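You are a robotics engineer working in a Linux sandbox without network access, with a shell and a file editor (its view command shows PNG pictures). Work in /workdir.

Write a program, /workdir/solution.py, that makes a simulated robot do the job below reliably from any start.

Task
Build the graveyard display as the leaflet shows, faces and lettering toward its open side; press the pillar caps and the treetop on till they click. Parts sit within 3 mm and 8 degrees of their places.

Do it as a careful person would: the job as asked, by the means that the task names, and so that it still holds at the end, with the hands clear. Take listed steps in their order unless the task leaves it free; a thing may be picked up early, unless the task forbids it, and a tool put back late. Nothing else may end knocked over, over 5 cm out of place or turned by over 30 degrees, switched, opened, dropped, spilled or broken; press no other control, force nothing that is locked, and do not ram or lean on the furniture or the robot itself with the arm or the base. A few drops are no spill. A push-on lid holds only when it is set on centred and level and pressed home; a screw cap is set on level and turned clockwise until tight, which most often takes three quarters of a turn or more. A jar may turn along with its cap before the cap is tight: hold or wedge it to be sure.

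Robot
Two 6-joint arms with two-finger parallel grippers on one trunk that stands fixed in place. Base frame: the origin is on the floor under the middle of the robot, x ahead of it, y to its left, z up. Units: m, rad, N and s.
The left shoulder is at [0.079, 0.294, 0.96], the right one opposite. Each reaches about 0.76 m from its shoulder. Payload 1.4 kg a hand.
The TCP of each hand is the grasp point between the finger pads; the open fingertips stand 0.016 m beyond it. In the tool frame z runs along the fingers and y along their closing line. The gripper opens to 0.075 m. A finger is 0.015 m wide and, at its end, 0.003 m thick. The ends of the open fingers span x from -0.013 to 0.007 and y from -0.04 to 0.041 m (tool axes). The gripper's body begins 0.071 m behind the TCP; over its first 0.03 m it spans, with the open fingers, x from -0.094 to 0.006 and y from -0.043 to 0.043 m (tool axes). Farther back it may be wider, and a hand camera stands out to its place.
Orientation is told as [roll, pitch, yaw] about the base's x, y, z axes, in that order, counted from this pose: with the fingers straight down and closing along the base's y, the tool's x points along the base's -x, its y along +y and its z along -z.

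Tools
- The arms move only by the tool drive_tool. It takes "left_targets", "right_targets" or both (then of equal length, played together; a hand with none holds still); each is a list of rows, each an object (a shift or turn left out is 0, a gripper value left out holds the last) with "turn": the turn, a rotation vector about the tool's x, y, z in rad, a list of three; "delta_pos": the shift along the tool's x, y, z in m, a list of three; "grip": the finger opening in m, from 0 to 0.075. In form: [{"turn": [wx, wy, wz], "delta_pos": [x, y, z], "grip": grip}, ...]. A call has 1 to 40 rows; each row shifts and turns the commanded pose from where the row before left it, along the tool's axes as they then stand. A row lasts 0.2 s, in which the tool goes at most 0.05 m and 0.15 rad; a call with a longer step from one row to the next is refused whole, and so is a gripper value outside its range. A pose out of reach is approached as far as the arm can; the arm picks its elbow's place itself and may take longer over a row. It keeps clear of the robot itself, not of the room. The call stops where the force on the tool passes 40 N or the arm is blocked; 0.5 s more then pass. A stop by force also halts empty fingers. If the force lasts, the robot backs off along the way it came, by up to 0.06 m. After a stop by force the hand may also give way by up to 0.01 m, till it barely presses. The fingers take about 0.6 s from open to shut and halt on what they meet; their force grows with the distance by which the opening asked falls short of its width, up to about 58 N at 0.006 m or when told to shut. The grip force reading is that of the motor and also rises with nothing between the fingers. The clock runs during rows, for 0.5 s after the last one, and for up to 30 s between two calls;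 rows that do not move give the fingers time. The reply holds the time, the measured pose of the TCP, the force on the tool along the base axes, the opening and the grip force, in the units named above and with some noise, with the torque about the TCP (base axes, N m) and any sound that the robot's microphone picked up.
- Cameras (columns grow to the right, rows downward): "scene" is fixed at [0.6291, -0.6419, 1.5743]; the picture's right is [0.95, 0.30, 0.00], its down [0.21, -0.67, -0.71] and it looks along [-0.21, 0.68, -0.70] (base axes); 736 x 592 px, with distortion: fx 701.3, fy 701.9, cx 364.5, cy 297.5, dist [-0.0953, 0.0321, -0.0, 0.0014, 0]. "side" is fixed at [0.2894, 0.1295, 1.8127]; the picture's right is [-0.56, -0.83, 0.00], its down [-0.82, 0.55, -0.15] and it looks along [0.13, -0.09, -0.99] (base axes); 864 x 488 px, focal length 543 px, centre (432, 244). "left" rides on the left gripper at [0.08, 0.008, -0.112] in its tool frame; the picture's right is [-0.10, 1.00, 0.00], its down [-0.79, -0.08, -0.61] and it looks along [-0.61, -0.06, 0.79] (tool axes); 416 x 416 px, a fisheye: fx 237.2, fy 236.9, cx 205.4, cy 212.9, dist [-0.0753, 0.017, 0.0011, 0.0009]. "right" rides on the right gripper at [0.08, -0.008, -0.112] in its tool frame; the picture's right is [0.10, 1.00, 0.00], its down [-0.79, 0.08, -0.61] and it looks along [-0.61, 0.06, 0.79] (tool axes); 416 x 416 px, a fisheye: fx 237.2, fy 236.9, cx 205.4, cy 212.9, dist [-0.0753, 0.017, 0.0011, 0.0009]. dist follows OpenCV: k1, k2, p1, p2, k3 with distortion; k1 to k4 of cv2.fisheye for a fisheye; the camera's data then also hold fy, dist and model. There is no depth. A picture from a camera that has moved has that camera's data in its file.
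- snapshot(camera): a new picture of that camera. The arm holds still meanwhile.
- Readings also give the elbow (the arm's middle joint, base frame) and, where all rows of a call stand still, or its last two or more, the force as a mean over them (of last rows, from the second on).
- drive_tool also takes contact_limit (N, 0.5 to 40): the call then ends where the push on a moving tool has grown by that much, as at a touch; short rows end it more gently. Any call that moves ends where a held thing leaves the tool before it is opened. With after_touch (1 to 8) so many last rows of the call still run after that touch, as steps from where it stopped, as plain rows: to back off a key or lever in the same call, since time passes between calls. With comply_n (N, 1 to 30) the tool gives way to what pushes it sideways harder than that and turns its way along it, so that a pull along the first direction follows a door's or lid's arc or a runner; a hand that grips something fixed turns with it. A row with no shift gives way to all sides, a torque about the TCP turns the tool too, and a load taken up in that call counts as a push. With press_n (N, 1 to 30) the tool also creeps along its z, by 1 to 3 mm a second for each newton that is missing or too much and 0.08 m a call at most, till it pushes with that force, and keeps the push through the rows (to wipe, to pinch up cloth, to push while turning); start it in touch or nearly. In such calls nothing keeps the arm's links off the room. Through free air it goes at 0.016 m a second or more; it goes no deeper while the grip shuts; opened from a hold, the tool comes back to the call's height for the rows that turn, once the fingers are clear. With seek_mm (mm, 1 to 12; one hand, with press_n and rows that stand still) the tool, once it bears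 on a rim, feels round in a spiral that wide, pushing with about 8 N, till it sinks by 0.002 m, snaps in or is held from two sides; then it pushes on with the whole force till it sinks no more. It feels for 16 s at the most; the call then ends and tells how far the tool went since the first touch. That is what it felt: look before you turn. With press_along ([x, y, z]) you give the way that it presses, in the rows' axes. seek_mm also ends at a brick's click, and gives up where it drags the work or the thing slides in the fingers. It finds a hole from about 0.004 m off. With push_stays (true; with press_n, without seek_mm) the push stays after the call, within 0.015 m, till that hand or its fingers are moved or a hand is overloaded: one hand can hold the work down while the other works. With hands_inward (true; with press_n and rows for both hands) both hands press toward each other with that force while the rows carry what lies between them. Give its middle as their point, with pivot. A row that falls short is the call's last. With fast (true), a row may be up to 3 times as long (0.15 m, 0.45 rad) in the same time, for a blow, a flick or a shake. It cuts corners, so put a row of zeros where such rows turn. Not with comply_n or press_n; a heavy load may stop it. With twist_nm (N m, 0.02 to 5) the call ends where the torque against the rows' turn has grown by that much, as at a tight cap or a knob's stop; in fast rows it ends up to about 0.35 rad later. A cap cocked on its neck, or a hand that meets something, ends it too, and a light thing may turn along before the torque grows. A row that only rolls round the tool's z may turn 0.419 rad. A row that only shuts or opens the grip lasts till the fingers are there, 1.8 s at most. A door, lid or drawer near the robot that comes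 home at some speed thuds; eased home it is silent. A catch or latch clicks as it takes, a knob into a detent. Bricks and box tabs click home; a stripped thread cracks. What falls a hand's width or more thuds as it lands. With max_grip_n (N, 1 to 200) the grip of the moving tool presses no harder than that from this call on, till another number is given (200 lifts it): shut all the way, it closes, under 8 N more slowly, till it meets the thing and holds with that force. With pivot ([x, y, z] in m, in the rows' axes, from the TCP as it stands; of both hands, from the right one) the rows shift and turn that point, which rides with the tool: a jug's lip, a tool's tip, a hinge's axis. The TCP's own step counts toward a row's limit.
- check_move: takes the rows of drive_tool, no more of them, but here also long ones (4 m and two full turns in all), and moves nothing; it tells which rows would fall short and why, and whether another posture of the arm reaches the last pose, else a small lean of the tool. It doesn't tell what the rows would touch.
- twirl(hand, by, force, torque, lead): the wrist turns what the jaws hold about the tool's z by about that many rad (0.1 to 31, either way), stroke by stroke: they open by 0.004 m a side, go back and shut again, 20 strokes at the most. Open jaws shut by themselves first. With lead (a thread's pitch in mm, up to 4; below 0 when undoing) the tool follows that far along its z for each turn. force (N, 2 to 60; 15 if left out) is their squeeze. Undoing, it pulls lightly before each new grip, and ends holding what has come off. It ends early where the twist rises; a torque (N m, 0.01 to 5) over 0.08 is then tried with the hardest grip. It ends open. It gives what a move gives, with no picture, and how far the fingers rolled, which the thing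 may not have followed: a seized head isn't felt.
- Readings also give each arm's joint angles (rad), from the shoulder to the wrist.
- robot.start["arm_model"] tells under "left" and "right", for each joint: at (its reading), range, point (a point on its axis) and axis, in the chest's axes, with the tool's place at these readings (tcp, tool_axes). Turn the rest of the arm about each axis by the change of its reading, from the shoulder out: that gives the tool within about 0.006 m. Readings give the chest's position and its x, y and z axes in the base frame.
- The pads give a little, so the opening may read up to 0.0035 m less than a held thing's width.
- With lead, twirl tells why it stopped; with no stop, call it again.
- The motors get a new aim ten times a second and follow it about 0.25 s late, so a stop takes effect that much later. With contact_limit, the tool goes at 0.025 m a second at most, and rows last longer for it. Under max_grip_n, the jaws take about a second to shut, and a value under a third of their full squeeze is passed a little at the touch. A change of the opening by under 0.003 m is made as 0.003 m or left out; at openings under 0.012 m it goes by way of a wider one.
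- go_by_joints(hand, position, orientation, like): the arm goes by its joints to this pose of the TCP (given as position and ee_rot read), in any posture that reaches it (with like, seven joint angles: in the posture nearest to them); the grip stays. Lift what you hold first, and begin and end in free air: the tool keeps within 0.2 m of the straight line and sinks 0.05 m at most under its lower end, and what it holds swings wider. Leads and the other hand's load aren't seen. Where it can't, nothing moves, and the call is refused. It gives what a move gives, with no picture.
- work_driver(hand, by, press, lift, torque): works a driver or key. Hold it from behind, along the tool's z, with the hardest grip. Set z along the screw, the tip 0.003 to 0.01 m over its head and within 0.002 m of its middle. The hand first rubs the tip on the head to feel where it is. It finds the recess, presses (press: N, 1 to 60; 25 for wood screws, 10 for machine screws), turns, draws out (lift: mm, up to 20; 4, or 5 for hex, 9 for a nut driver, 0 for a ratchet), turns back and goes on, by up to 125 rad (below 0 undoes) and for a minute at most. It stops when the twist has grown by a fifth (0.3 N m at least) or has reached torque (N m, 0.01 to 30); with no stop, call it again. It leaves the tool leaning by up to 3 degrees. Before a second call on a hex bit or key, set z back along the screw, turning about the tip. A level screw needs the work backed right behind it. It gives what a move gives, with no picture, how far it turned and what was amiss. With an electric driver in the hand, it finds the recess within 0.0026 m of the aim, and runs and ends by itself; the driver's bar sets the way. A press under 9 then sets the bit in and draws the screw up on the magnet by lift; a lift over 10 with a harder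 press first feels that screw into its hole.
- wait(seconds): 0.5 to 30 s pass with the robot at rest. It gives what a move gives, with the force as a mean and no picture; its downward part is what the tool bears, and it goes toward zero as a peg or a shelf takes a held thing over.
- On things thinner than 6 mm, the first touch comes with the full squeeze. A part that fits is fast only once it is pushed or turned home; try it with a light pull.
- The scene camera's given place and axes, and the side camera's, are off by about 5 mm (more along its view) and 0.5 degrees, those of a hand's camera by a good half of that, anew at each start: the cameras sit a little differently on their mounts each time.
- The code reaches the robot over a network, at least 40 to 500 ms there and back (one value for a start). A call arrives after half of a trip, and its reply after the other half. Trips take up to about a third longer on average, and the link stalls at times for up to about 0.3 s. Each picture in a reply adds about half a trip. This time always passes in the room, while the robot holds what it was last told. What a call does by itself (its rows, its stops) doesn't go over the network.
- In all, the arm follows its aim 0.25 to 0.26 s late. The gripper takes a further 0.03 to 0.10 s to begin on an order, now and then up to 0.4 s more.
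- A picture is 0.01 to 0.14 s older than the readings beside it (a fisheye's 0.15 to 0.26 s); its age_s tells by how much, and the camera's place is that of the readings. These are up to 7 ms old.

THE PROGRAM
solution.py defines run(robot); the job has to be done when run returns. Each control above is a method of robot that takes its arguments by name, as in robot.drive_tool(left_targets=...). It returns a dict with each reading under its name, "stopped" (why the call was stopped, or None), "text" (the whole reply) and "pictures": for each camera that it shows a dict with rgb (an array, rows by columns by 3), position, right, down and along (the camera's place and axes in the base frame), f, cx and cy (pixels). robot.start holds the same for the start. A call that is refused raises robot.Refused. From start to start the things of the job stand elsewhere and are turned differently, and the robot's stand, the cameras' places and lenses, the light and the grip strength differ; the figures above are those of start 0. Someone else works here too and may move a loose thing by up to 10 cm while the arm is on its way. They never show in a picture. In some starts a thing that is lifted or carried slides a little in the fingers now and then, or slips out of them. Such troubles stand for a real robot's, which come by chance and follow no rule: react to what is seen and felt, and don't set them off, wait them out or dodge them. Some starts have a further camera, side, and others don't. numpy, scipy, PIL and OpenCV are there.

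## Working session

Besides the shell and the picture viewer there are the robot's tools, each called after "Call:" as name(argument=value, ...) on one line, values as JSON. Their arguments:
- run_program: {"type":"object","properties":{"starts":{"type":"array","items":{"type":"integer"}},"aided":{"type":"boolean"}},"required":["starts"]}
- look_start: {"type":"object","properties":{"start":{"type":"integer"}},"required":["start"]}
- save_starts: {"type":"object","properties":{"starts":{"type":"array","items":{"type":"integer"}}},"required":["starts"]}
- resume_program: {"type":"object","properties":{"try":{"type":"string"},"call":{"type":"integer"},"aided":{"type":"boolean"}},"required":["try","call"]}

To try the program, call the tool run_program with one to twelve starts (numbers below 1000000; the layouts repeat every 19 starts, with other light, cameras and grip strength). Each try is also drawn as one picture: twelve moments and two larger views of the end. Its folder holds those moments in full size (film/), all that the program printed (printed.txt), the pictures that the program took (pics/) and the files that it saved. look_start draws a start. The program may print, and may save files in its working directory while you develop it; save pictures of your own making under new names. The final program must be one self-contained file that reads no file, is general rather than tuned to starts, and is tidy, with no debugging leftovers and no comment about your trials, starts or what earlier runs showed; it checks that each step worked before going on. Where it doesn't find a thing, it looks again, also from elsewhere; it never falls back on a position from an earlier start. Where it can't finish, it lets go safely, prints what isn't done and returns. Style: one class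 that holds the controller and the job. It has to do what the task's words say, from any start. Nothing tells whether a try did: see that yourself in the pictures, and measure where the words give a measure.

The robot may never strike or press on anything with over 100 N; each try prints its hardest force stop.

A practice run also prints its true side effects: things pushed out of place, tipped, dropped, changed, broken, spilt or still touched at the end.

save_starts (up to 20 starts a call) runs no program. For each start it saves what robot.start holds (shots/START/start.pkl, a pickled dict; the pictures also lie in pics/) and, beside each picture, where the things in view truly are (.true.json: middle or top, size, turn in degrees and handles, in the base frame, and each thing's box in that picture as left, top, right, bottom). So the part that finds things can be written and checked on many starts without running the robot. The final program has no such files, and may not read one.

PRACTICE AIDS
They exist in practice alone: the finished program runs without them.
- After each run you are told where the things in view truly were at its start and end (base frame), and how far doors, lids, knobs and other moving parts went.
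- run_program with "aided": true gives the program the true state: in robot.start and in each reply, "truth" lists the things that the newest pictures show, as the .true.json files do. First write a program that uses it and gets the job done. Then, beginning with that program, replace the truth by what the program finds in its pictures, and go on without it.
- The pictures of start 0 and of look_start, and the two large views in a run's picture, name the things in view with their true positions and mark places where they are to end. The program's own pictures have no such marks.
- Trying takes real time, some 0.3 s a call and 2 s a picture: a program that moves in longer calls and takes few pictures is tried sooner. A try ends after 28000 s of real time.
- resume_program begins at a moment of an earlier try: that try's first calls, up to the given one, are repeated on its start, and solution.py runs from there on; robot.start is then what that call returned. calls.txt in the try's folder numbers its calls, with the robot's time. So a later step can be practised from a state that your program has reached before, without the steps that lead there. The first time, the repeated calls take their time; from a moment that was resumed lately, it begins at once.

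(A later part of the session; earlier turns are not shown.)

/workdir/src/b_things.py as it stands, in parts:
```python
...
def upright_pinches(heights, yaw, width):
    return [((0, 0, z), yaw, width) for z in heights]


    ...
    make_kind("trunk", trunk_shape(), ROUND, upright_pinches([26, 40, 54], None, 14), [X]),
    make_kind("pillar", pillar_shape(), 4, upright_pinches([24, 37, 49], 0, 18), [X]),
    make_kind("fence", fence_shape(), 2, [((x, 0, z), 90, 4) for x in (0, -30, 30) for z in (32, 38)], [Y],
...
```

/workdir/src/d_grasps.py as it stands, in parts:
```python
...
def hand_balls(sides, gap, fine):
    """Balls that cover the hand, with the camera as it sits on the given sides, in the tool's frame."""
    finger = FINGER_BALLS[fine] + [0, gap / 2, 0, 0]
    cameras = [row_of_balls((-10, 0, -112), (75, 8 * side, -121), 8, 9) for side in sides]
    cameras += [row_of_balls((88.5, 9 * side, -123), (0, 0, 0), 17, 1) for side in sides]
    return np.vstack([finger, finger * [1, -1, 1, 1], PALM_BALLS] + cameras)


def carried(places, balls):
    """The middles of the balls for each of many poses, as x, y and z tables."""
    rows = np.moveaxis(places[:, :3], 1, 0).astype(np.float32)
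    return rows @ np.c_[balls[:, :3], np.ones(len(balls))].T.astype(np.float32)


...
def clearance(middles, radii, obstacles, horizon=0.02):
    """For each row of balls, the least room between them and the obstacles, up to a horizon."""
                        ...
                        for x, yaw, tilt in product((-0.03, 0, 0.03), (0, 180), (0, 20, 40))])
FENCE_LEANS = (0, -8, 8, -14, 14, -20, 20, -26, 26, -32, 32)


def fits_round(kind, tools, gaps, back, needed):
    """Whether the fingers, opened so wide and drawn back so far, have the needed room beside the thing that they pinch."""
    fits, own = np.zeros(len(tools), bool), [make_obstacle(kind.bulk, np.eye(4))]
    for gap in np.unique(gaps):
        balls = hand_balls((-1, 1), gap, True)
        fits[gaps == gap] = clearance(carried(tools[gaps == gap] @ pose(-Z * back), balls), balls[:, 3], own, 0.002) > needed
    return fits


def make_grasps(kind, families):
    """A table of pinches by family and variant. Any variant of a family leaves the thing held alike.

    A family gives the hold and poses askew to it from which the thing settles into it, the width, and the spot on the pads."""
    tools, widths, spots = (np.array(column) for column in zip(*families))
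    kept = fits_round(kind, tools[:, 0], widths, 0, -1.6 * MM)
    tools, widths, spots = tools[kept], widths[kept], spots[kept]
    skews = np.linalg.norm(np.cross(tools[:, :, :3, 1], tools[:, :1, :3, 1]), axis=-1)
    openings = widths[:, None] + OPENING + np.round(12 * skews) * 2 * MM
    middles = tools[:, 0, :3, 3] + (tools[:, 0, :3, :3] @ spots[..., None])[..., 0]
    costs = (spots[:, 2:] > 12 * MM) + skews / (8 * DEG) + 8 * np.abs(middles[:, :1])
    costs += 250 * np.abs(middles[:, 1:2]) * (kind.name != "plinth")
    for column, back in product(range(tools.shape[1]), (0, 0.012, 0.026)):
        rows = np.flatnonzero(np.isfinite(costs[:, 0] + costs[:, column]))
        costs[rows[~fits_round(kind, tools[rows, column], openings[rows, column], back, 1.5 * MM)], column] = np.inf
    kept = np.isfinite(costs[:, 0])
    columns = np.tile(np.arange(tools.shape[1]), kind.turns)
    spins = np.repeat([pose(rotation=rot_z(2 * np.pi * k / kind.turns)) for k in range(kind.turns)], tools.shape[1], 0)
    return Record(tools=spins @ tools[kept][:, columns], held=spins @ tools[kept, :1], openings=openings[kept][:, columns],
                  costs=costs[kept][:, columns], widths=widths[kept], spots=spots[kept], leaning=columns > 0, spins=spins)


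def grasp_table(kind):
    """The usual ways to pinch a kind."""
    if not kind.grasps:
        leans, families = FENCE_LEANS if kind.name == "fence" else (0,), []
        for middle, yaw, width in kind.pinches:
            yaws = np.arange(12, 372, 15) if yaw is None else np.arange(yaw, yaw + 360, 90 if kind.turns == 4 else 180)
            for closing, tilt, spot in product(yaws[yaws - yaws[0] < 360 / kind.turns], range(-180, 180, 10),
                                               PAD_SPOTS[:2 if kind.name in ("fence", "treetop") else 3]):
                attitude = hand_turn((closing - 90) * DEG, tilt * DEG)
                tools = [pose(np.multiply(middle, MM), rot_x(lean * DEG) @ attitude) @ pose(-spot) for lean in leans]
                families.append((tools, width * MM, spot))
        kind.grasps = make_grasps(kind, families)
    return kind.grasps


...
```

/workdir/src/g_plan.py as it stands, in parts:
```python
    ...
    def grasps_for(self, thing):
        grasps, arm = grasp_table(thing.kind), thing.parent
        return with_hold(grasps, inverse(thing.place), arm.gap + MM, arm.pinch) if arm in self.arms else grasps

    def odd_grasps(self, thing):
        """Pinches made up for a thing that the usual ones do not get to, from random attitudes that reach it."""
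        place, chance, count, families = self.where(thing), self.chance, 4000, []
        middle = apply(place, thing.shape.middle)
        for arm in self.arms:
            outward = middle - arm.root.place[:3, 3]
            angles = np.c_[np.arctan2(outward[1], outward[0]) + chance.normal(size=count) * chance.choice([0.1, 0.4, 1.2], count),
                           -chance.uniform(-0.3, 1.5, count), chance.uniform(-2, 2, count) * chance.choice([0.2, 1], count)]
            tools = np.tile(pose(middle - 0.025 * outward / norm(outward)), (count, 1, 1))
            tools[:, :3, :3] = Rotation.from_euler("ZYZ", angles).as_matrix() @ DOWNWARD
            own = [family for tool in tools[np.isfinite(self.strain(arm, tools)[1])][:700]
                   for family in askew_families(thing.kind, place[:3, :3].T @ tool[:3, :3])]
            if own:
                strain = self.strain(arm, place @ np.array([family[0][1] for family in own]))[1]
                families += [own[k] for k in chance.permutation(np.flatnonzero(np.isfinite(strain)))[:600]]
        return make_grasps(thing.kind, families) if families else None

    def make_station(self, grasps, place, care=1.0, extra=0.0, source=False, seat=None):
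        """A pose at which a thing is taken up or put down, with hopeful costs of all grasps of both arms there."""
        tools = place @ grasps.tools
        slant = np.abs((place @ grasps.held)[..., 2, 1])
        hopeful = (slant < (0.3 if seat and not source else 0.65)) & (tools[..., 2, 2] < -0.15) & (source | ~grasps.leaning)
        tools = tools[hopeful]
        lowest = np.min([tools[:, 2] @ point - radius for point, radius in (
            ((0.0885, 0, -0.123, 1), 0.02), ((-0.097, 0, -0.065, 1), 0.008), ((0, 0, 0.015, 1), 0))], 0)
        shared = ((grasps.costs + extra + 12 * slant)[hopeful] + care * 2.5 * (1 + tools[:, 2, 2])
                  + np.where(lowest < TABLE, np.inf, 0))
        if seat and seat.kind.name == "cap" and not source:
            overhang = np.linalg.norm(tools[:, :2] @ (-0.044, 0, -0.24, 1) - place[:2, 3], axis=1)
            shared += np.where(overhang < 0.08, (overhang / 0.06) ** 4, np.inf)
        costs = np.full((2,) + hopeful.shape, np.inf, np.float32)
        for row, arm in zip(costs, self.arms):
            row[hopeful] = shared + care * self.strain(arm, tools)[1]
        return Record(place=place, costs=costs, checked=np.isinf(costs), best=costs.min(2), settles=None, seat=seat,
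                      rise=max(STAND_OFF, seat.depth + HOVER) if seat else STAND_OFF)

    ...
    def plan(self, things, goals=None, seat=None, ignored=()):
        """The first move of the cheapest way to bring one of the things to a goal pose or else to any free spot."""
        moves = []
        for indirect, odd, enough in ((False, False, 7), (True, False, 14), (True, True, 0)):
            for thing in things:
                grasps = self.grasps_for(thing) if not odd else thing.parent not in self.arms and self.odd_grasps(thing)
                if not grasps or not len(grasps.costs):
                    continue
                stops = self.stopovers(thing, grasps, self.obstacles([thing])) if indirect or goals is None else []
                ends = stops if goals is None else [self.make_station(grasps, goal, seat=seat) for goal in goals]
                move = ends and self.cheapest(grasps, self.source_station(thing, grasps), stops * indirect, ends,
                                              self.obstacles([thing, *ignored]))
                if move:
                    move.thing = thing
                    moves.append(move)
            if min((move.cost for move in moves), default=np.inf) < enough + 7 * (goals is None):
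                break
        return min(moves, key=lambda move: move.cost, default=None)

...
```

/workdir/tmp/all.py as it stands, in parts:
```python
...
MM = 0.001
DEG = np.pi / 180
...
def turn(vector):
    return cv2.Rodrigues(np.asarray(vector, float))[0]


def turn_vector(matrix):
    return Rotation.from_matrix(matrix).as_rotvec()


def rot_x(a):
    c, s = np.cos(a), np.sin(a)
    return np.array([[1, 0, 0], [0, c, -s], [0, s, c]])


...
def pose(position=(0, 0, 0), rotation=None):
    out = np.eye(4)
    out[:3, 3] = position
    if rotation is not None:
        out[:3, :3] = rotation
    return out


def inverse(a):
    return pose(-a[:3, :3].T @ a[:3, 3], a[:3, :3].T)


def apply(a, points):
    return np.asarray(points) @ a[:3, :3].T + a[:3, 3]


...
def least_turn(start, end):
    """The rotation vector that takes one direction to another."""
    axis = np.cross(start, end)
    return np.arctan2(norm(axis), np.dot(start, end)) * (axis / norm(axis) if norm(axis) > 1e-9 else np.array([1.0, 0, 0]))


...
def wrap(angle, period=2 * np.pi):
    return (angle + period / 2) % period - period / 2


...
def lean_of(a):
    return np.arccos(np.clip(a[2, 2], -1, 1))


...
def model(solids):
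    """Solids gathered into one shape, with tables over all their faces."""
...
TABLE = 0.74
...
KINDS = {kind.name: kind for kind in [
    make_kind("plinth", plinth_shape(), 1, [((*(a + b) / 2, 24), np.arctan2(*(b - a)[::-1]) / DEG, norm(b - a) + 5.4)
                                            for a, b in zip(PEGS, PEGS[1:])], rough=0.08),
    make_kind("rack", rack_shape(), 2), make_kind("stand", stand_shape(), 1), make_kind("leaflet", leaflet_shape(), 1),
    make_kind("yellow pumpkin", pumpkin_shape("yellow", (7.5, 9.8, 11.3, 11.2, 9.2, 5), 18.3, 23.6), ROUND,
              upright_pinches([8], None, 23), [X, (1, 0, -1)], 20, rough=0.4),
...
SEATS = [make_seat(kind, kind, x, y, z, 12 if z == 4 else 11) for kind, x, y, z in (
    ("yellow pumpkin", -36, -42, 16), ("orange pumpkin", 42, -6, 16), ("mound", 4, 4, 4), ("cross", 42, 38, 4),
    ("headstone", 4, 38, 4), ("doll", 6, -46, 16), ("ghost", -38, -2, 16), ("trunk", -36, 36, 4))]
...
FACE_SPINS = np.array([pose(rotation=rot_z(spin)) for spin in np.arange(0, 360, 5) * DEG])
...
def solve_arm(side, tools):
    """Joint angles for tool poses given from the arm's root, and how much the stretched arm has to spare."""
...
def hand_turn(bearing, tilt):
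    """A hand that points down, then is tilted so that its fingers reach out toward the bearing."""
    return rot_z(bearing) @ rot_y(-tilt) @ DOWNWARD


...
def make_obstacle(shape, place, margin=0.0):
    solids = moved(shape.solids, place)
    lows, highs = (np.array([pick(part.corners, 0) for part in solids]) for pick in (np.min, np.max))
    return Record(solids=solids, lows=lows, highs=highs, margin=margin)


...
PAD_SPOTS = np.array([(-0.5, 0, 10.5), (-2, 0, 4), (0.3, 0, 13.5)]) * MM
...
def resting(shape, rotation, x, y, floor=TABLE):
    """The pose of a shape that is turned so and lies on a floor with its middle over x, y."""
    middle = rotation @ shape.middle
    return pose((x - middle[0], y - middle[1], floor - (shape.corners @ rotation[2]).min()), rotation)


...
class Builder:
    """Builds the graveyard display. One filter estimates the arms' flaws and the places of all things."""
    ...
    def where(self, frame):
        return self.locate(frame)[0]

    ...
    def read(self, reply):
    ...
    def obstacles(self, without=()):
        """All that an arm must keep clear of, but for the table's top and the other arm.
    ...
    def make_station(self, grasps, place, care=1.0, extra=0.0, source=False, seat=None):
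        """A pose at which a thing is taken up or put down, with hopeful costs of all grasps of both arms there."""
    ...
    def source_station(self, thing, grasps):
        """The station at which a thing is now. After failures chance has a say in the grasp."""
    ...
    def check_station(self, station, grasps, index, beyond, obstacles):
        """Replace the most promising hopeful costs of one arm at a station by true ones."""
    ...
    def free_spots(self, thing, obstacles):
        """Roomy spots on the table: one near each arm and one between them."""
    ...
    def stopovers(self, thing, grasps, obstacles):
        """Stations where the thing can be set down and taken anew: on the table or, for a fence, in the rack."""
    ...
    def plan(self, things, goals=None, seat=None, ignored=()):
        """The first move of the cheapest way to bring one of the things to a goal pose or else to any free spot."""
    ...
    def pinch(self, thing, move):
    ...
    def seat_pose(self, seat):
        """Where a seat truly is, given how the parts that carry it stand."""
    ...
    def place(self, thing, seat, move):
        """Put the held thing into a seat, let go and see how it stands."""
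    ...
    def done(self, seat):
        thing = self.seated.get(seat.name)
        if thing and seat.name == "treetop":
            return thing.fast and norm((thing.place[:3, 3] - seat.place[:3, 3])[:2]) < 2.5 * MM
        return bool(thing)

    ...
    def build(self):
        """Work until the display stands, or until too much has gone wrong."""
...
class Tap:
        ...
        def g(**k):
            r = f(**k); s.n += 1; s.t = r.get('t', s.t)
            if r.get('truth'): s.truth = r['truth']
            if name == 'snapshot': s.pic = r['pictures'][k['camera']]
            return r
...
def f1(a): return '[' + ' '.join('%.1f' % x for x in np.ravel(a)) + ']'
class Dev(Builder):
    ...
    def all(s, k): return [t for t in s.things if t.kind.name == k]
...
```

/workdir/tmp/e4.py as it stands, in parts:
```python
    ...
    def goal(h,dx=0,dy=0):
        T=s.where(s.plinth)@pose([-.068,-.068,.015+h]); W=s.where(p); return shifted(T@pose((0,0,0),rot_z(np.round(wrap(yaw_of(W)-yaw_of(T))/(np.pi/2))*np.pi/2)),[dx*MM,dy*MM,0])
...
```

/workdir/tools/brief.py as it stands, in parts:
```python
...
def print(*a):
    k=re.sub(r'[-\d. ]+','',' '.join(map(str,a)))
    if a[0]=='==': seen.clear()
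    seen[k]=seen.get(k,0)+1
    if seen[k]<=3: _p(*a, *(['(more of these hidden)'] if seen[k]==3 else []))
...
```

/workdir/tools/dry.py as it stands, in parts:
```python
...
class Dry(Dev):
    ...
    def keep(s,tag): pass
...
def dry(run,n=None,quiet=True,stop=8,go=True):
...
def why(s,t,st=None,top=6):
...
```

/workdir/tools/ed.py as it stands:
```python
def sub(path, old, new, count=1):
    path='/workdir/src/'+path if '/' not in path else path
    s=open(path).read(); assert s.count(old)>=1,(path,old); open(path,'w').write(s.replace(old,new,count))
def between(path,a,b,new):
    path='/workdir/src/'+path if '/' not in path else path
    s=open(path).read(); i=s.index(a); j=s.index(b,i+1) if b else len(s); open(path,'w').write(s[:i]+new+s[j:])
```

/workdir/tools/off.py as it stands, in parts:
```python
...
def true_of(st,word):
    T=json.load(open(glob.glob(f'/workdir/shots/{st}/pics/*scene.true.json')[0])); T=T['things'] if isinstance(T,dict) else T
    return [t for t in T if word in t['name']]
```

```bash
cd /workdir; PYTHONPATH=tools python - <<'E'
from ed import *
f='src/g_plan.py'
sub(f,'''        lowest = np.min([tools[:, 2] @ point - radius for point, radius in (
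            ((0.0885, 0, -0.123, 1), 0.02), ((-0.097, 0, -0.065, 1), 0.008), ((0, 0, 0.015, 1), 0))], 0)
        shared = ((grasps.costs + extra + 12 * slant)[hopeful] + care * 2.5 * (1 + tools[:, 2, 2])
                  + np.where(lowest < TABLE, np.inf, 0))
''','''        shared = ((grasps.costs + extra + 12 * slant)[hopeful] + care * 2.5 * (1 + tools[:, 2, 2])
                  + np.where(lowest_of_hand(tools, grasps.openings[hopeful]) < TABLE, np.inf, 0))
''')
sub(f,'''        place, chance, count, families = self.where(thing), self.chance, 4000, []
        middle = apply(place, thing.shape.middle)
''','''        place, chance, count, usual = self.where(thing), self.chance, 4000, grasp_table(thing.kind)
        middle = apply(place, thing.shape.middle)
        families = [([tool] * 2, width, spot) for tool, width, spot in zip(usual.tools[:, 0], usual.widths, usual.spots)]
''')
sub(f,'''        return make_grasps(thing.kind, families) if families else None
''','''        return make_grasps(thing.kind, families)
''')
sub(f,'''        """Pinches made up for a thing that the usual ones do not get to, from random attitudes that reach it."""''',
'''        """The usual pinches, and more that are made up from random attitudes of the hand that reach the thing."""''')
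sub(f,'''                grasps = self.grasps_for(thing) if not odd else thing.parent not in self.arms and self.odd_grasps(thing)
                if not grasps or not len(grasps.costs):
                    continue
''','''                if odd and thing.parent in self.arms:
                    continue
                grasps = self.odd_grasps(thing) if odd else self.grasps_for(thing)
''')
f='src/d_grasps.py'
sub(f,'''    for gap in np.unique(gaps):
        balls = hand_balls((-1, 1), gap, True)
        fits[gaps == gap] = clearance(carried(tools[gaps == gap] @ pose(-Z * back), balls), balls[:, 3], own, 0.002) > needed
    return fits
''','''    for gap in np.unique(gaps):
        balls, alike = hand_balls((-1, 1), gap, True), np.flatnonzero(gaps == gap)
        for rows in np.array_split(alike, 1 + len(alike) // 300):
            fits[rows] = clearance(carried(tools[rows] @ pose(-Z * back), balls), balls[:, 3], own, 0.002) > needed
    return fits
''')
sub(f,'''def carried(places, balls):''','''def lowest_of_hand(tools, gaps):
    """Roughly, the height of the hand's lowest point in each of many poses."""
    ups, fingers = tools[:, 2], np.array([(6.3, 2.7, 15.5), (-4.8, 2.7, 15.5), (-20.9, 5.3, -4.3), (-100, 22, -63)]) * MM
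    heights = ups[:, ::2] @ fingers[:, ::2].T - np.abs(ups[:, 1:2]) * (fingers[:, 1] + gaps[:, None] / 2)
    return ups[:, 3] + np.minimum(heights.min(1), ups[:, :3] @ (0.0885, 0, -0.123) - 0.02)


def carried(places, balls):''')
E
cat > tmp/t93.py <<'E'
import sys; A=sys.argv[1:]; sys.argv=['x']
exec(open('/workdir/tools/dry.py').read())
for r in A: dry(r,quiet=False)
print(resource.getrusage(0).ru_maxrss//1000)
E
(python tmp/t93.py end4 > tmp/o1.txt 2>&1 &); python tmp/t93.py end7; sleep 5; cat tmp/o1.txt
```

```text
500 TROUBLE no way to move the treetop
500 TROUBLE no way to move the treetop
500 TROUBLE no way to move the treetop
500 TROUBLE no way to move the treetop
500 TROUBLE no way to move the treetop
500 TROUBLE no way to move the treetop
500 TROUBLE no way to move the treetop
500 TROUBLE no way to move the treetop
gave up at treetop
end7 moves 0 drags 1 cpu 76 {'no way to move the treetop:treetop': 9} []
157
```

```bash
cd /workdir; cat tmp/o1.txt | tail -3; cat > tmp/t94.py <<'E'
import sys; A=sys.argv[1:]; sys.argv=['x']
exec(open('/workdir/tools/dry.py').read())
s=dry(A[0],go=False); t=s.all('treetop')[0]; s.busy=t; seat=SEATS[-1]
obs=s.obstacles([t]); g=s.odd_grasps(t) if len(A)>1 else grasp_table(t.kind); print('fam',len(g.costs))
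def full(st):
    for i in (0,1):
        while not st.checked[i].all(): s.check_station(st,g,i,np.zeros(len(g.costs)),obs)
    return st
def desc(f):
    T=g.held[f,0]; return '(close %.0f, zt %s)'%(np.arctan2(T[1,1],T[0,1])/DEG,f1(T[:3,2]))
src=full(s.source_station(t,g)); F=np.argwhere(np.isfinite(src.best)); print('src',len(F),[desc(f) for i,f in F[:5]])
ends=[full(s.make_station(g,goal,seat=seat)) for goal in s.seat_pose(seat)@FACE_SPINS[::3]]
E_=np.min([e.best for e in ends],0); print('seat',f1(s.seat_pose(seat)[:3,3]*1e3),np.isfinite(E_).sum(1))
for st in s.stopovers(t,g,obs):
    full(st); a=(st.best+src.best).min(); b=(st.best+E_).min()
    if np.isfinite(min(a,b)): print(f1(st.place[:2,3]*1e3),'up %.1f'%st.place[2,2],'yaw %.0f'%(np.arctan2(st.place[1,2],st.place[0,2])/DEG),'n',np.isfinite(st.best).sum(1),'from src %.1f to end %.1f'%(a,b)) if st.place[2,2]<.9 or np.isfinite(a) else None
E
python tmp/t94.py end7 odd
```

```text
gave up at treetop
end4 moves 0 drags 1 cpu 82 {'no way to move the treetop:treetop': 9} []
153
fam 1653
src 25 ['(close 175, zt [0.1 0.7 0.7])', '(close 164, zt [0.2 0.8 0.6])', '(close 172, zt [0.1 0.8 0.6])', '(close 178, zt [0.0 0.8 0.6])', '(close 166, zt [0.2 0.8 0.5])']
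seat [490.6 -44.1 805.4] [14 37]
[345.0 87.3] up 0.1 yaw 87 n [ 6 32] from src 5.0 to end inf
[357.1 90.0] up 0.1 yaw 117 n [ 5 11] from src 13.4 to end inf
[333.2 91.0] up 0.1 yaw 57 n [ 9 10] from src 8.0 to end inf
[577.8 -259.5] up 0.1 yaw 87 n [ 0 33] from src 5.4 to end inf
[567.8 -214.4] up 0.1 yaw -63 n [0 5] from src 13.0 to end inf
[558.7 -222.7] up 0.1 yaw -33 n [0 7] from src 14.1 to end inf
[557.6 -246.6] up 0.1 yaw 27 n [ 0 32] from src 5.0 to end inf
[566.0 -255.8] up 0.1 yaw 57 n [ 0 32] from src 5.0 to end inf
[373.1 -11.7] up 0.1 yaw 87 n [ 3 20] from src 7.0 to end inf
[385.2 -9.0] up 0.1 yaw 117 n [3 9] from src 13.6 to end inf
[361.3 -8.0] up 0.1 yaw 57 n [10 23] from src 5.6 to end inf
```

```bash
cd /workdir; cat > tmp/t91.py <<'E'
import sys; A=sys.argv[1:]; sys.argv=['x']
exec(open('/workdir/tools/dry.py').read())
def fill(s,seat):
    if seat.name=='treetop': raise KeyboardInterrupt
    Builder.fill(s,seat)
Dry.fill=fill
for k in A:
    s=dry(f'fixed{k}'); d=f'/workdir/runs/end{k}'; os.makedirs(d,exist_ok=True); os.chdir(d); s.robot.n=500; s.__dict__.pop('costs'); Dev.keep(s,''); __import__('shutil').copy(f'/workdir/runs/fixed{k}/lenses.pkl','.')
E
(python tmp/t91.py 0 1 2 3 5 6 8 9 10 > tmp/o1.txt 2>&1 &); python tmp/t91.py 11 12 13 14 15 16 17 18 > tmp/o2.txt 2>&1; sleep 30; cat tmp/o1.txt tmp/o2.txt | grep -v "gave up at treetop" | cut -c1-260
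cat > tmp/t95.py <<'E'
import sys; A=sys.argv[1:]; sys.argv=['x']
exec(open('/workdir/tools/dry.py').read())
for k in A:
    s=dry(f'end{k}',go=False); L=[]
    def note(w,*a):
        if w=='plan':
            m=a[2]; T=m.held; L.append(f"{m.arm.name[0]} c{m.cost:.0f} close{np.arctan2(T[1,1],T[0,1])/DEG:.0f} th{(180-lean_of(T)/DEG)*np.sign(-T[2,0]):.0f} pick{180-lean_of(s.where(a[0])@m.grasp)/DEG:.0f} put{180-lean_of(m.tool)/DEG:.0f} "+('SEAT' if m.seat else 'up%.1f'%m.goal[2,2]))
        if w=='fork': L.append('fork %.1f'%a[1])
        if w=='trouble':
            L.append('T:'+str(a[0])[:12])
            if sum(x[0]=='T' for x in L)>2: raise KeyboardInterrupt
    s.note=note; s.finish=lambda:None; t0=time.process_time()
    try: s.build()
    except KeyboardInterrupt: pass
    print(k,'cpu%.0f'%(time.process_time()-t0),f1(s.seat_pose(SEATS[-1])[:2,3]*1e3),' | '.join(L),flush=True)
E
```

```text
fixed0 moves 21 drags 1 cpu 17 {} [('headstone', 5), ('doll', 5)]
fixed1 moves 19 drags 0 cpu 32 {'no way to move the yellow pumpkin:yellow pumpkin': 1} [('yellow pumpkin', 40), ('mound', 4)]
fixed2 moves 23 drags 0 cpu 28 {} [('headstone', 14), ('headstone', 7), ('back right cap', 13), ('front right cap', 11), ('front right cap', 7)]
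fixed3 moves 22 drags 0 cpu 29 {} [('mound', 6), ('back right cap', 5)]
fixed5 moves 25 drags 1 cpu 23 {} [('headstone', 6), ('doll', 6), ('back right cap', 4)]
fixed6 moves 23 drags 1 cpu 23 {'no way to move the headstone:headstone': 1} [('mound', 7), ('headstone', 11), ('ghost', 8), ('front right pillar', 4)]
fixed8 moves 22 drags 1 cpu 16 {} []
gave up at front right pillar
fixed9 moves 17 drags 1 cpu 30 {'no way to move the pillar:pillar': 9} [('headstone', 5)]
fixed10 moves 22 drags 1 cpu 17 {} [('right fence', 5)]
fixed11 moves 23 drags 1 cpu 20 {} [('mound', 7), ('doll', 4)]
    right start [505.8 -253.8 837.8] tilt 0 [0.02 0.88 1.14 1.14 1.57 1.03] held gap 10 own 30 [('furn', 5)]
    right goal [337.9 -75.7 822.4] tilt 0 [ 0.8   0.51  1.83  0.81  1.56 -1.3 ] held gap 10 own 30 []
fixed12 moves 22 drags 0 cpu 25 {'no clear route:headstone': 1} [('mound', 4), ('front right cap', 6)]
fixed13 moves 23 drags 0 cpu 330 {'no way to move the mound:mound': 5, 'no way to move the cap:cap': 2} [('mound', 7), ('front left cap', 7), ('front right cap', 9)]
fixed14 moves 23 drags 1 cpu 19 {} [('yellow pumpkin', 4), ('mound', 6), ('right fence', 5), ('back right cap', 5), ('front right cap', 7)]
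fixed15 moves 22 drags 1 cpu 15 {} [('yellow pumpkin', 7), ('right fence', 4), ('front left cap', 9), ('front right cap', 5)]
fixed16 moves 23 drags 1 cpu 20 {} [('front right cap', 7)]
fixed17 moves 23 drags 1 cpu 22 {} [('ghost', 5), ('front right cap', 7)]
fixed18 moves 21 drags 1 cpu 25 {} []
```

```bash
cd /workdir; (python tmp/t95.py 0 1 2 3 5 6 8 9 10 > tmp/o1.txt 2>&1 &); python tmp/t95.py 11 12 13 14 15 16 17 18 > tmp/o2.txt 2>&1; sleep 20; cat tmp/o1.txt tmp/o2.txt | cut -c1-300
```

```text
0 cpu7 [468.7 60.7] l c5 close178 th74 pick11 put74 SEAT | fork 0.5
1 cpu3 [499.5 48.3] r c5 close178 th73 pick12 put73 SEAT | fork 0.6
2 cpu8 [532.9 158.4] r c9 close-4 th-66 pick18 put18 up0.1 | l c5 close-2 th-50 pick34 put50 SEAT | fork 0.5
3 cpu5 [517.6 84.2] l c6 close3 th-35 pick50 put35 SEAT | fork 0.6
5 cpu11 [471.2 54.2] r c10 close-4 th-70 pick15 put15 up0.1 | l c6 close2 th-48 pick36 put48 SEAT | fork 0.5
6 cpu10 [476.4 159.9] r c9 close177 th92 pick8 put8 up0.1 | r c18 close177 th90 pick6 put6 up0.1 | l c5 close-2 th-52 pick33 put52 SEAT | fork 0.4
8 cpu7 [475.0 151.6] T:no way to mo | r c35 close-166 th85 pick17 put17 up0.1 | l c5 close-3 th-51 pick34 put51 SEAT | fork 0.7
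9 cpu4 [515.2 41.2] T:no way to mo | T:no way to mo | T:no way to mo
10 cpu4 [513.8 66.1] r c6 close2 th-32 pick53 put32 SEAT | fork 1.2
11 cpu9 [478.3 67.0] r c11 close177 th76 pick8 put8 up0.1 | r c6 close-178 th74 pick11 put74 SEAT | fork 0.4
12 cpu10 [476.2 156.9] r c10 close-4 th-70 pick14 put14 up0.1 | l c5 close-1 th-50 pick34 put50 SEAT | fork 0.4
13 cpu12 [409.4 104.5] r c14 close176 th103 pick18 put18 up0.1 | r c5 close178 th74 pick11 put74 SEAT | fork 0.3
14 cpu9 [522.7 127.5] r c12 close-3 th-80 pick4 put4 up0.1 | l c8 close5 th-48 pick37 put48 SEAT | fork 0.5
15 cpu3 [447.7 -25.4] r c6 close-1 th-53 pick31 put53 SEAT | fork 0.4
16 cpu5 [450.7 93.6] l c5 close-6 th-51 pick34 put51 SEAT | fork 0.4
17 cpu13 [469.3 159.4] T:no way to mo | r c11 close175 th92 pick8 put8 up0.1 | l c6 close-7 th-54 pick30 put54 SEAT | fork 0.8
18 cpu6 [465.3 81.9] r c9 close-167 th75 pick18 put75 SEAT | fork 0.4
```

```bash
cd /workdir; cat > tmp/t94.py <<'E'
import sys; A=sys.argv[1:]; sys.argv=['x']
exec(open('/workdir/tools/dry.py').read())
s=dry(A[0],go=False); t=s.all('treetop')[0]; s.busy=t; seat=SEATS[-1]
obs=s.obstacles([t]); g=grasp_table(t.kind)
def full(st):
    for i in (0,1):
        while not st.checked[i].all(): s.check_station(st,g,i,np.zeros(len(g.costs)),obs)
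    return st
def desc(f):
    T=g.held[f,0]; return '%.0f/%.0f'%(np.arctan2(T[1,1],T[0,1])/DEG,(180-lean_of(T)/DEG)*np.sign(-T[2,0]))
print('table near 0/180:',sorted({desc(f) for f in range(len(g.costs)) if abs(g.held[f,0][1,1])<.25 and g.held[f,0][2,2]<0.1}))
ends=[full(s.make_station(g,goal,seat=seat)) for goal in s.seat_pose(seat)@FACE_SPINS[::3]]
E_=np.min([e.best for e in ends],0); print('seat',f1(s.seat_pose(seat)[:3,3]*1e3),[sorted({desc(f) for f in np.flatnonzero(np.isfinite(E_[i]))}) for i in (0,1)])
print(s.free_spots(t,obs),'plinth',f1(s.where(s.plinth)[:2,3]*1e3))
R={}
for st in s.stopovers(t,g,obs):
    if st.place[2,2]<.9:
        full(st); key=tuple((apply(st.place,t.shape.middle)[:2]*1e3).round())
        for i,f in np.argwhere(np.isfinite(st.best)): R.setdefault((key,i),set()).add(desc(f))
for k,v in R.items(): print([int(x) for x in k[0]],k[1],sorted(v))
E
python tmp/t94.py end7; python tmp/t94.py end4 | tail -8
```

```text
table near 0/180: ['-168/-60', '-168/-70', '-168/-80', '-168/-90', '-168/70', '-168/80', '-168/90', '-3/-30', '-3/-60', '-3/-70', '-3/-80', '-3/-90', '-3/90', '12/-40', '12/-50', '12/-60', '12/-70', '12/-80', '12/-90', '12/90', '177/-60', '177/-70', '177/-80', '177/-90', '177/90']
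seat [490.6 -44.1 805.4] [['-108/-30', '-108/-40', '-123/-30', '-168/70', '-3/-30', '-48/70', '-63/70', '117/-40', '12/-40', '132/-40', '72/60', '72/70'], ['-108/-30', '-108/-40', '-108/-50', '-123/-30', '-123/-50', '-168/70', '-3/-30', '-33/-50', '-48/70', '-63/70', '-78/-50', '-93/-50', '102/-50', '117/-40', '117/-50', '12/-40', '12/-50', '132/-40', '132/-50', '147/-50', '27/-50', '42/-50', '72/60', '72/70', '87/-50']]
[array([0.35, 0.11]), array([ 0.58, -0.24]), array([0.37, 0.01])] plinth [494.7 -94.8]
[346, 111] 0 ['-3/-100', '-3/-110', '-3/-120', '-3/-60', '-3/-70', '-3/-80', '-3/-90', '177/100', '177/110', '177/120', '177/130', '177/90']
[346, 111] 1 ['-3/-100', '-3/-110', '-3/-60', '-3/-70', '-3/-80', '-3/-90', '177/100', '177/110', '177/120', '177/130', '177/90']
[579, -236] 1 ['-3/-100', '-3/-110', '-3/-120', '-3/-60', '-3/-70', '-3/-80', '-3/-90', '177/100', '177/110', '177/120', '177/130', '177/90']
[374, 12] 0 ['-3/-100', '-3/-110', '-3/-120', '-3/-60', '-3/-70', '-3/-80', '-3/-90', '177/100', '177/110', '177/120', '177/130', '177/90']
[374, 12] 1 ['-3/-100', '-3/-60', '-3/-70', '-3/-80', '-3/-90', '177/100', '177/110', '177/120', '177/130', '177/90']
seat [532.7 226.4 805.4] [['-108/-30', '-108/-40', '-108/-50', '-123/-30', '-123/-50', '-168/70', '-3/-30', '-33/-50', '-48/70', '-63/70', '-78/-50', '-93/-50', '102/-50', '117/-40', '117/-50', '12/-40', '12/-50', '132/-40', '132/-50', '147/-50', '27/-50', '42/-50', '72/60', '72/70', '87/-50'], ['-168/70', '-48/70', '-63/70', '72/60', '72/70']]
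[array([0.35, 0.21]), array([ 0.42, -0.08]), array([0.38, 0.  ])] plinth [495.1 192.1]
[345, 213] 0 ['-3/-100', '-3/-110', '-3/-120', '-3/-60', '-3/-70', '-3/-80', '-3/-90', '177/100', '177/110', '177/120', '177/130', '177/90']
[345, 213] 1 ['177/110', '177/120', '177/130']
[422, -78] 0 ['-3/-100', '-3/-110', '-3/-120', '-3/-60', '-3/-70', '-3/-80', '-3/-90', '177/100', '177/110', '177/120', '177/130', '177/90']
[422, -78] 1 ['-3/-100', '-3/-110', '-3/-120', '-3/-60', '-3/-70', '-3/-80', '-3/-90', '177/100', '177/110', '177/120', '177/130', '177/90']
[383, 3] 0 ['-3/-100', '-3/-110', '-3/-60', '-3/-70', '-3/-80', '-3/-90', '177/100', '177/110', '177/120', '177/130', '177/90']
[383, 3] 1 ['-3/-100', '-3/-110', '-3/-120', '-3/-60', '-3/-70', '-3/-80', '-3/-90', '177/100', '177/110', '177/120', '177/130', '177/90']
```

```bash
cd /workdir; cat > tmp/t96.py <<'E'
import sys; A=sys.argv[1:]; sys.argv=['x']
exec(open('/workdir/tools/off.py').read())
kind=KINDS['treetop']; branches=[make_obstacle(model(kind.shape.solids[1:]),np.eye(4))]
lying=resting(kind.shape,turn(least_turn(kind.usual,Z)),0,0,0)
def room(tools,gap,back):
    b=hand_balls((-1,1),gap,True); return clearance(carried(tools@pose(-Z*back),b),b[:,3],branches,.008)
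for base,tilts in ((0,range(-84,-20,4)),(180,range(56,92,4))):
  for z,si in ((6,0),(3.5,0),(3.5,2)):
    print('base',base,'z',z,'spot',si,' th',' '.join('%4d'%t for t in tilts))
    for c in (-9,-3,3,9,15):
        cands=[pose((0,0,z*MM),hand_turn((base+c+k-90)*DEG,t*DEG))@pose(-PAD_SPOTS[si]) for t in range(-180,180,4) for k in (0,180)]
        T=np.array([min(cands,key=lambda T:abs((180-lean_of(T)/DEG)*np.sign(-T[2,0])-t)+abs(wrap(np.arctan2(T[1,1],T[0,1])/DEG-base-c,360))) for t in tilts])
        r=np.min([room(T,.017,0)]+[room(T,.026,b) for b in (0,.012,.026)],0); low=lowest_of_hand(lying@T,np.full(len(T),.026))
        print('   close %4d          '%(base+c),' '.join('%4.1f'%(x*1e3) if l>0 else '   .' for x,l in zip(r,low)),'low %.1f'%(low.max()*1e3))
E
python tmp/t96.py
```

```text
base 0 z 6 spot 0  th  -84  -80  -76  -72  -68  -64  -60  -56  -52  -48  -44  -40  -36  -32  -28  -24
   close   -9            1.9  1.8  1.8  1.8  2.0  1.9  1.8    .    .    .    .    .    .    .    .    . low 2.4
   close   -3            2.1  2.1  2.1  2.1  2.1  2.0  2.0  1.0 -0.8 -2.5 -2.0 -1.4  0.2  1.2    .    . low 3.8
   close    3            2.3  2.4  2.4  2.4  2.1  2.0    .    .    .    .    .    .    .    .    .    . low 2.2
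   close    9            2.4  2.5    .    .    .    .    .    .    .    .    .    .    .    .    .    . low 0.7
   close   15              .    .    .    .    .    .    .    .    .    .    .    .    .    .    .    . low -0.8
base 0 z 3.5 spot 0  th  -84  -80  -76  -72  -68  -64  -60  -56  -52  -48  -44  -40  -36  -32  -28  -24
   close   -9            2.7  2.6  2.6  3.0  2.8  2.7    .    .    .    .    .    .    .    .    .    . low 2.2
   close   -3            3.0  2.9  2.9  2.9  2.9  2.8  2.6  2.5  1.1 -0.7 -1.2 -0.7 -0.1  0.7    .    . low 3.5
   close    3            3.3  3.3  3.3  3.3  3.1    .    .    .    .    .    .    .    .    .    .    . low 1.9
   close    9            3.6    .    .    .    .    .    .    .    .    .    .    .    .    .    .    . low 0.4
   close   15              .    .    .    .    .    .    .    .    .    .    .    .    .    .    .    . low -1.0
base 0 z 3.5 spot 2  th  -84  -80  -76  -72  -68  -64  -60  -56  -52  -48  -44  -40  -36  -32  -28  -24
   close   -9            3.2  3.6  3.6  3.4  3.2  3.1  2.9  2.8  2.3  1.0 -0.0 -1.0 -0.9 -0.6    .    . low 5.2
   close   -3            3.3  3.3  3.6  3.7  3.5  3.3  2.8  2.7  2.0  0.1 -1.7 -1.7 -1.7  0.2    .    . low 6.5
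   close    3            3.7  3.7  3.8  3.9  3.8  3.7  3.4  2.8  2.0  0.0 -1.1 -0.9 -0.2  1.3    .    . low 4.9
   close    9            4.0  4.1  4.1  4.0  3.9  3.9  3.8  3.6  1.8  1.1  0.5    .    .    .    .    . low 3.3
   close   15            4.3  4.3  4.2  4.1  4.1  4.0    .    .    .    .    .    .    .    .    .    . low 1.8
base 180 z 6 spot 0  th   56   60   64   68   72   76   80   84   88
   close  171           -1.9 -1.7 -1.1 -2.5 -1.0  0.5 -1.5 -2.2 -1.4 low 2.4
   close  177           -0.6 -0.3 -0.9 -1.3 -1.4  0.3  0.4 -0.7 -1.1 low 3.8
   close  183           -1.1 -0.5 -1.9 -0.5 -0.2  0.2  0.7 -1.4 -1.1 low 2.2
   close  189              .    .    .    .    . -0.2  0.3  0.0 -0.5 low 0.7
   close  195              .    .    .    .    .    .    .    .    . low -0.8
base 180 z 3.5 spot 0  th   56   60   64   68   72   76   80   84   88
   close  171           -1.7 -0.7 -1.3 -0.9  1.1 -0.1 -1.3 -0.6  0.7 low 2.2
   close  177           -1.3 -1.9 -0.8 -0.6  0.7  0.9 -1.1 -0.8  0.7 low 3.5
   close  183           -0.1 -0.7 -1.1  0.8  1.4  1.2 -0.6 -1.8  0.1 low 1.9
   close  189              .    .    .    .    .    .  1.1 -0.2    . low 0.4
   close  195              .    .    .    .    .    .    .    .    . low -1.0
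base 180 z 3.5 spot 2  th   56   60   64   68   72   76   80   84   88
   close  171           -1.7 -1.0 -1.8 -0.2 -0.1 -1.9 -2.0 -0.3  1.5 low 5.2
   close  177            0.1 -0.4 -1.9 -1.2  0.7 -0.3 -1.5 -0.6  1.2 low 6.5
   close  183            0.3 -1.9 -0.4 -0.6  0.4  0.1 -1.8 -0.2  0.8 low 4.9
   close  189           -0.3 -0.1 -0.1  0.7  1.4  1.0 -0.7 -0.4  1.8 low 3.3
   close  195              . -0.3  0.1  0.2  0.6  1.4  1.4  1.4  2.3 low 1.8
```

```bash
cd /workdir; PYTHONPATH=tools python - <<'E'
from ed import *
f='src/d_grasps.py'
between(f,'def fits_round(','def make_grasps(','''def room_round(kind, tools, gaps, back):
    """The room that the fingers, opened so wide and drawn back so far, have beside the thing that they pinch."""
    room, own = np.zeros(len(tools)), [make_obstacle(kind.bulk, np.eye(4))]
    for gap in np.unique(gaps):
        balls, alike = hand_balls((-1, 1), gap, True), np.flatnonzero(gaps == gap)
        for rows in np.array_split(alike, 1 + len(alike) // 300):
            room[rows] = clearance(carried(tools[rows] @ pose(-Z * back), balls), balls[:, 3], own, 0.002)
    return room


''')
sub(f,'''    kept = fits_round(kind, tools[:, 0], widths, 0, -1.6 * MM)
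''','''    kept = room_round(kind, tools[:, 0], widths, 0) > -1.6 * MM
''')
sub(f,'''        costs[rows[~fits_round(kind, tools[rows, column], openings[rows, column], back, 1.5 * MM)], column] = np.inf
''','''        room = room_round(kind, tools[rows, column], openings[rows, column], back)
        costs[rows, column] += np.where(room > 0.3 * MM, 2 - room / MM, np.inf)
''')
between(f,'''        leans, families = FENCE_LEANS''','''        kind.grasps = make_grasps''','''        leans, pinches, families = FENCE_LEANS if kind.name == "fence" else (0,), PAST_TWIGS * (kind.name == "treetop"), []
        for middle, yaw, width in kind.pinches:
            yaws = np.arange(12, 372, 15) if yaw is None else np.arange(yaw, yaw + 360, 90 if kind.turns == 4 else 180)
            pinches += product([middle], yaws[yaws - yaws[0] < 360 / kind.turns], range(-180, 180, 10), [width])
        for (middle, closing, tilt, width), spot in product(pinches, PAD_SPOTS[:2 if kind.name == "fence" else 3]):
            attitude = hand_turn((closing - 90) * DEG, tilt * DEG)
            tools = [pose(np.multiply(middle, MM), rot_x(lean * DEG) @ attitude) @ pose(-spot) for lean in leans]
            families.append((tools, width * MM, spot))
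''')
sub(f,'''FENCE_LEANS = (0,''','''PAST_TWIGS = [((0, 0, z), closing + 180 * (tilt > 0), tilt, 17)
              for z, closing, tilt in product((4, 6), range(-6, 10, 3), (-57, -54, -51, -48, -34, -31, 70, 73, 76, 79))]
FENCE_LEANS = (0,''')
E
grep -n "def between" -A8 tools/ed.py; (python tmp/t95.py 0 1 2 3 4 5 6 7 8 > tmp/o1.txt 2>&1 &); python tmp/t95.py 10 11 12 13 14 15 16 17 18 > tmp/o2.txt 2>&1; sleep 20; cat tmp/o1.txt tmp/o2.txt | cut -c1-300
```

```text
4:def between(path,a,b,new):
5-    path='/workdir/src/'+path if '/' not in path else path
6-    s=open(path).read(); i=s.index(a); j=s.index(b,i+1) if b else len(s); open(path,'w').write(s[:i]+new+s[j:])
0 cpu5 [468.7 60.7] l c5 close177 th73 pick11 put73 SEAT | fork 0.5
1 cpu5 [499.5 48.3] r c5 close177 th73 pick11 put73 SEAT | fork 0.8
2 cpu9 [532.9 158.4] r c9 close-3 th-70 pick14 put14 up0.1 | l c5 close177 th73 pick11 put73 SEAT | fork 0.7
3 cpu4 [517.6 84.2] l c6 close3 th-34 pick51 put34 SEAT | fork 0.6
4 cpu7 [532.7 226.4] r c11 close177 th120 pick36 put36 up0.1 | l c5 close177 th73 pick11 put73 SEAT | fork 0.6
5 cpu2 [471.2 54.2] r c7 close3 th-34 pick51 put34 SEAT | fork 0.5
6 cpu6 [476.4 159.9] r c9 close177 th100 pick16 put16 up0.1 | r c5 close177 th73 pick11 put73 SEAT | fork 0.4
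7 cpu16 [490.6 -44.1] r c12 close177 th132 pick48 put48 up0.1 | l c5 close177 th73 pick11 put73 SEAT | fork 0.6
10 cpu4 [513.8 66.1] r c7 close3 th-34 pick51 put34 SEAT | fork 0.9
11 cpu2 [478.3 67.0] r c6 close-177 th73 pick13 put73 SEAT | fork 0.4
12 cpu8 [476.2 156.9] r c10 close-3 th-70 pick14 put14 up0.1 | r c5 close177 th73 pick11 put73 SEAT | fork 0.3
13 cpu16 [409.4 104.5] r c11 close176 th108 pick24 put24 up0.1 | r c5 close177 th73 pick11 put73 SEAT | fork 0.3
14 cpu2 [522.7 127.5] r c5 close177 th73 pick11 put73 SEAT | fork 0.6
15 cpu1 [447.7 -25.4] r c5 close-3 th-48 pick36 put48 SEAT | fork 0.4
16 cpu2 [450.7 93.6] l c6 close-6 th-51 pick33 put51 SEAT | fork 0.4
17 cpu7 [469.3 159.4] r c9 close-3 th-100 pick16 put16 up0.1 | r c5 close177 th73 pick11 put73 SEAT | fork 0.3
18 cpu2 [465.3 81.9] r c5 close177 th73 pick11 put73 SEAT | fork 0.4
```

```bash
cd /workdir; cat > tmp/t97.py <<'E'
import sys; A=sys.argv[1:]; sys.argv=['x']
exec(open('/workdir/tools/dry.py').read())
s=dry(A[0],stop=int(A[2]) if len(A)>2 else 0,go=True)
for t in s.all(A[1]):
    if t not in s.seated.values():
        s.busy=t; why(s,t,top=4); print('failures',t.failures)
        g=s.odd_grasps(t); st=s.source_station(t,g); obs=s.obstacles([t]); print('odd',len(g.costs),np.isfinite(st.costs).sum((1,2)))
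        for i in (0,1):
            for _ in range(10): s.check_station(st,g,i,np.zeros(len(g.costs)),obs)
            print(np.sort(st.costs[i][st.checked[i]])[:3])
        seat=next(x for x in SEATS if not s.done(x)); why(s,t,s.make_station(grasp_table(t.kind),s.seat_pose(seat),seat=seat),top=3)
        print([f1(a.root.place[:3,3]*1e3) for a in s.arms])
E
(python tmp/t97.py fixed13 mound > tmp/o1.txt 2>&1 &); python tmp/t97.py fixed9 pillar > tmp/o2.txt 2>&1; sleep 5; cat tmp/o1.txt tmp/o2.txt | cut -c1-200
```

```text
gave up at mound
fixed13 moves 2 drags 0 cpu 14 {'no way to move the mound:mound': 1} []
mound [234.4 29.5 740.0] up [0.0 0.0 1.0] yaw 38 hopeful [140 120]
   left tilt 40 bear -142 z20 strain 0.3 0.3 tab 12.0 [('beam', 1, 4), ('plinth', -3, 0), ('yellow pumpkin', -8, 0)]
   left tilt 30 bear -142 z10 strain 0.3 0.3 tab 11.7 [('beam', -9, 0), ('yellow pumpkin', -4, 0)]
   left tilt 20 bear 128 z19 strain 0.4 0.6 tab 12.0 [('beam', -12, 0)]
   left tilt 20 bear -142 z19 strain 0.3 0.3 tab 12.0 [('beam', -19, 0)]
   right tilt 40 bear 128 z20 strain 0.3 0.3 tab 12.0 [('beam', 1, 4)]
   right tilt 30 bear 128 z20 strain 0.3 0.3 tab 12.0 [('beam', -10, 0)]
   right tilt 50 bear 128 z10 strain 0.3 0.3 tab 10.1 [('beam', -16, 0), ('headstone', -9, 3)]
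   right tilt 20 bear 128 z19 strain 0.4 0.4 tab 12.0 [('beam', -19, 0)]
failures 0
odd 1540 [3029 2987]
[inf inf inf]
[inf inf inf]
mound [380.2 62.5 744.0] up [0.0 0.0 1.0] yaw -86 hopeful [95 68]
   left tilt 0 bear 0 z20 strain 0.3 0.4 tab 12.0 []
   left tilt 10 bear 94 z19 strain 0.4 0.5 tab 12.0 []
   left tilt 10 bear -86 z20 strain 0.3 0.3 tab 12.0 []
   right tilt 0 bear 0 z20 strain 0.9 1.6 tab 12.0 []
   right tilt 10 bear 94 z20 strain 0.5 0.5 tab 12.0 []
   right tilt 20 bear 94 z19 strain 0.3 0.4 tab 12.0 []
['[59.2 300.6 959.7]', '[60.9 -300.6 958.4]']
gave up at front right pillar
fixed9 moves 17 drags 1 cpu 29 {'no way to move the pillar:pillar': 1} [('headstone', 5)]
pillar [805.7 232.1 740.0] up [0.0 0.0 1.0] yaw 21 hopeful [0 0]
failures 0
odd 924 [24  0]
[inf inf inf]
[inf inf inf]
pillar [420.8 -71.6 744.0] up [0.0 0.0 1.0] yaw -85 hopeful [102 204]
   left tilt 20 bear 5 z49 strain 0.5 0.6 tab 12.0 []
   left tilt 10 bear -85 z49 strain 1.2 9.0 tab 12.0 []
   left tilt 30 bear -85 z37 strain 0.3 0.4 tab 12.0 []
   right tilt 50 bear 95 z37 strain 0.3 0.3 tab 12.0 []
   right tilt 10 bear -85 z49 strain 0.5 0.7 tab 12.0 []
   right tilt 40 bear 95 z49 strain 0.4 0.4 tab 12.0 []
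['[61.6 300.4 962.7]', '[57.7 -301.7 957.5]']
```

```bash
cd /workdir; PYTHONPATH=tools python - <<'E'
from ed import *
sub('src/b_things.py','upright_pinches([24, 37, 49], 0, 18), [X])','upright_pinches([24, 37, 49], 0, 18) + upright_pinches([60], None, 8.6), [X])')
sub('src/d_grasps.py','''    costs += 250 * np.abs(middles[:, 1:2]) * (kind.name != "plinth")
''','''    costs += 250 * np.abs(middles[:, 1:2]) * (kind.name != "plinth") + 3 * (middles[:, 2:] > 57 * MM)
''')
E
cat > tmp/t98.py <<'E'
import sys; A=sys.argv[1:]; sys.argv=['x']
exec(open('/workdir/tools/dry.py').read())
print([ (np.round(t['centre'],3),t['yaw']) for t in true_of(9,'pillar')])
for run in ('fixed9','037_start9'):
    s=dry(run,go=False); t=max(s.all('pillar'),key=lambda t:s.where(t)[0,3]); arm=s.arms[0]; print(f1(s.where(t)[:3,3]*1e3),f1(arm.root.place[:3,3]*1e3),f1(turn_vector(arm.root.place[:3,:3])*1e3))
    p=s.where(t)[:3,3]; b=np.arctan2(*(p-arm.root.place[:3,3])[1::-1])
    for z in (49,54,60):
        T=np.array([pose(p+Z*z*MM,hand_turn(b,tl*DEG))@pose(-PAD_SPOTS[2]) for tl in range(56,80,3)])
        print(z,'spare',f1(solve_arm(1,inverse(arm.root.place)@T)[1]*1e3),'low',f1((lowest_of_hand(T,np.full(len(T),.03))-TABLE)*1e3))
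    print(f1(solve_arm(1,inverse(arm.root.place)@T)[0][3]))
    s.busy=t; m=s.plan([t],s.seat_pose(SEATS[11])[None],SEATS[11]); s.quiet=False; s.costs=[]; m and s.note('plan',t,'pillar',m)
E
python tmp/t98.py
```

```text
[(array([0.44, 0.21, 0.77]), 154.0), (array([0.53, 0.18, 0.77]), 24.0), (array([0.8 , 0.23, 0.77]), 28.0), (array([0.49, 0.23, 0.77]), -103.0)]
[805.7 232.1 740.0] [61.6 300.4 962.7] [5.0 -4.7 0.2]
49 spare [-25.3 -16.2 -7.8 -0.3 6.4 12.2 17.1 21.0] low [32.2 23.7 15.2 6.8 -1.6 -10.0 -18.2 -26.2]
54 spare [-25.4 -16.2 -7.7 -0.0 6.8 12.7 17.7 21.7] low [37.2 28.7 20.2 11.8 3.4 -5.0 -13.2 -21.2]
60 spare [-25.5 -16.2 -7.6 0.2 7.1 13.2 18.3 22.5] low [43.2 34.7 26.2 17.8 9.4 1.0 -7.2 -15.2]
[0.1 1.6 0.3 0.1 1.6 0.0]
[805.9 230.5 740.0] [61.5 300.5 962.8] [4.3 -7.1 0.2]
49 spare [-25.7 -16.6 -8.3 -0.7 6.0 11.8 16.7 20.5] low [32.2 23.7 15.2 6.8 -1.6 -10.0 -18.2 -26.2]
54 spare [-25.8 -16.6 -8.1 -0.5 6.3 12.3 17.2 21.2] low [37.2 28.7 20.2 11.8 3.4 -5.0 -13.2 -21.2]
60 spare [-25.9 -16.6 -8.1 -0.3 6.7 12.8 17.9 22.0] low [43.2 34.7 26.2 17.8 9.4 1.0 -7.2 -15.2]
[0.1 1.6 0.2 0.2 1.6 0.0]
```

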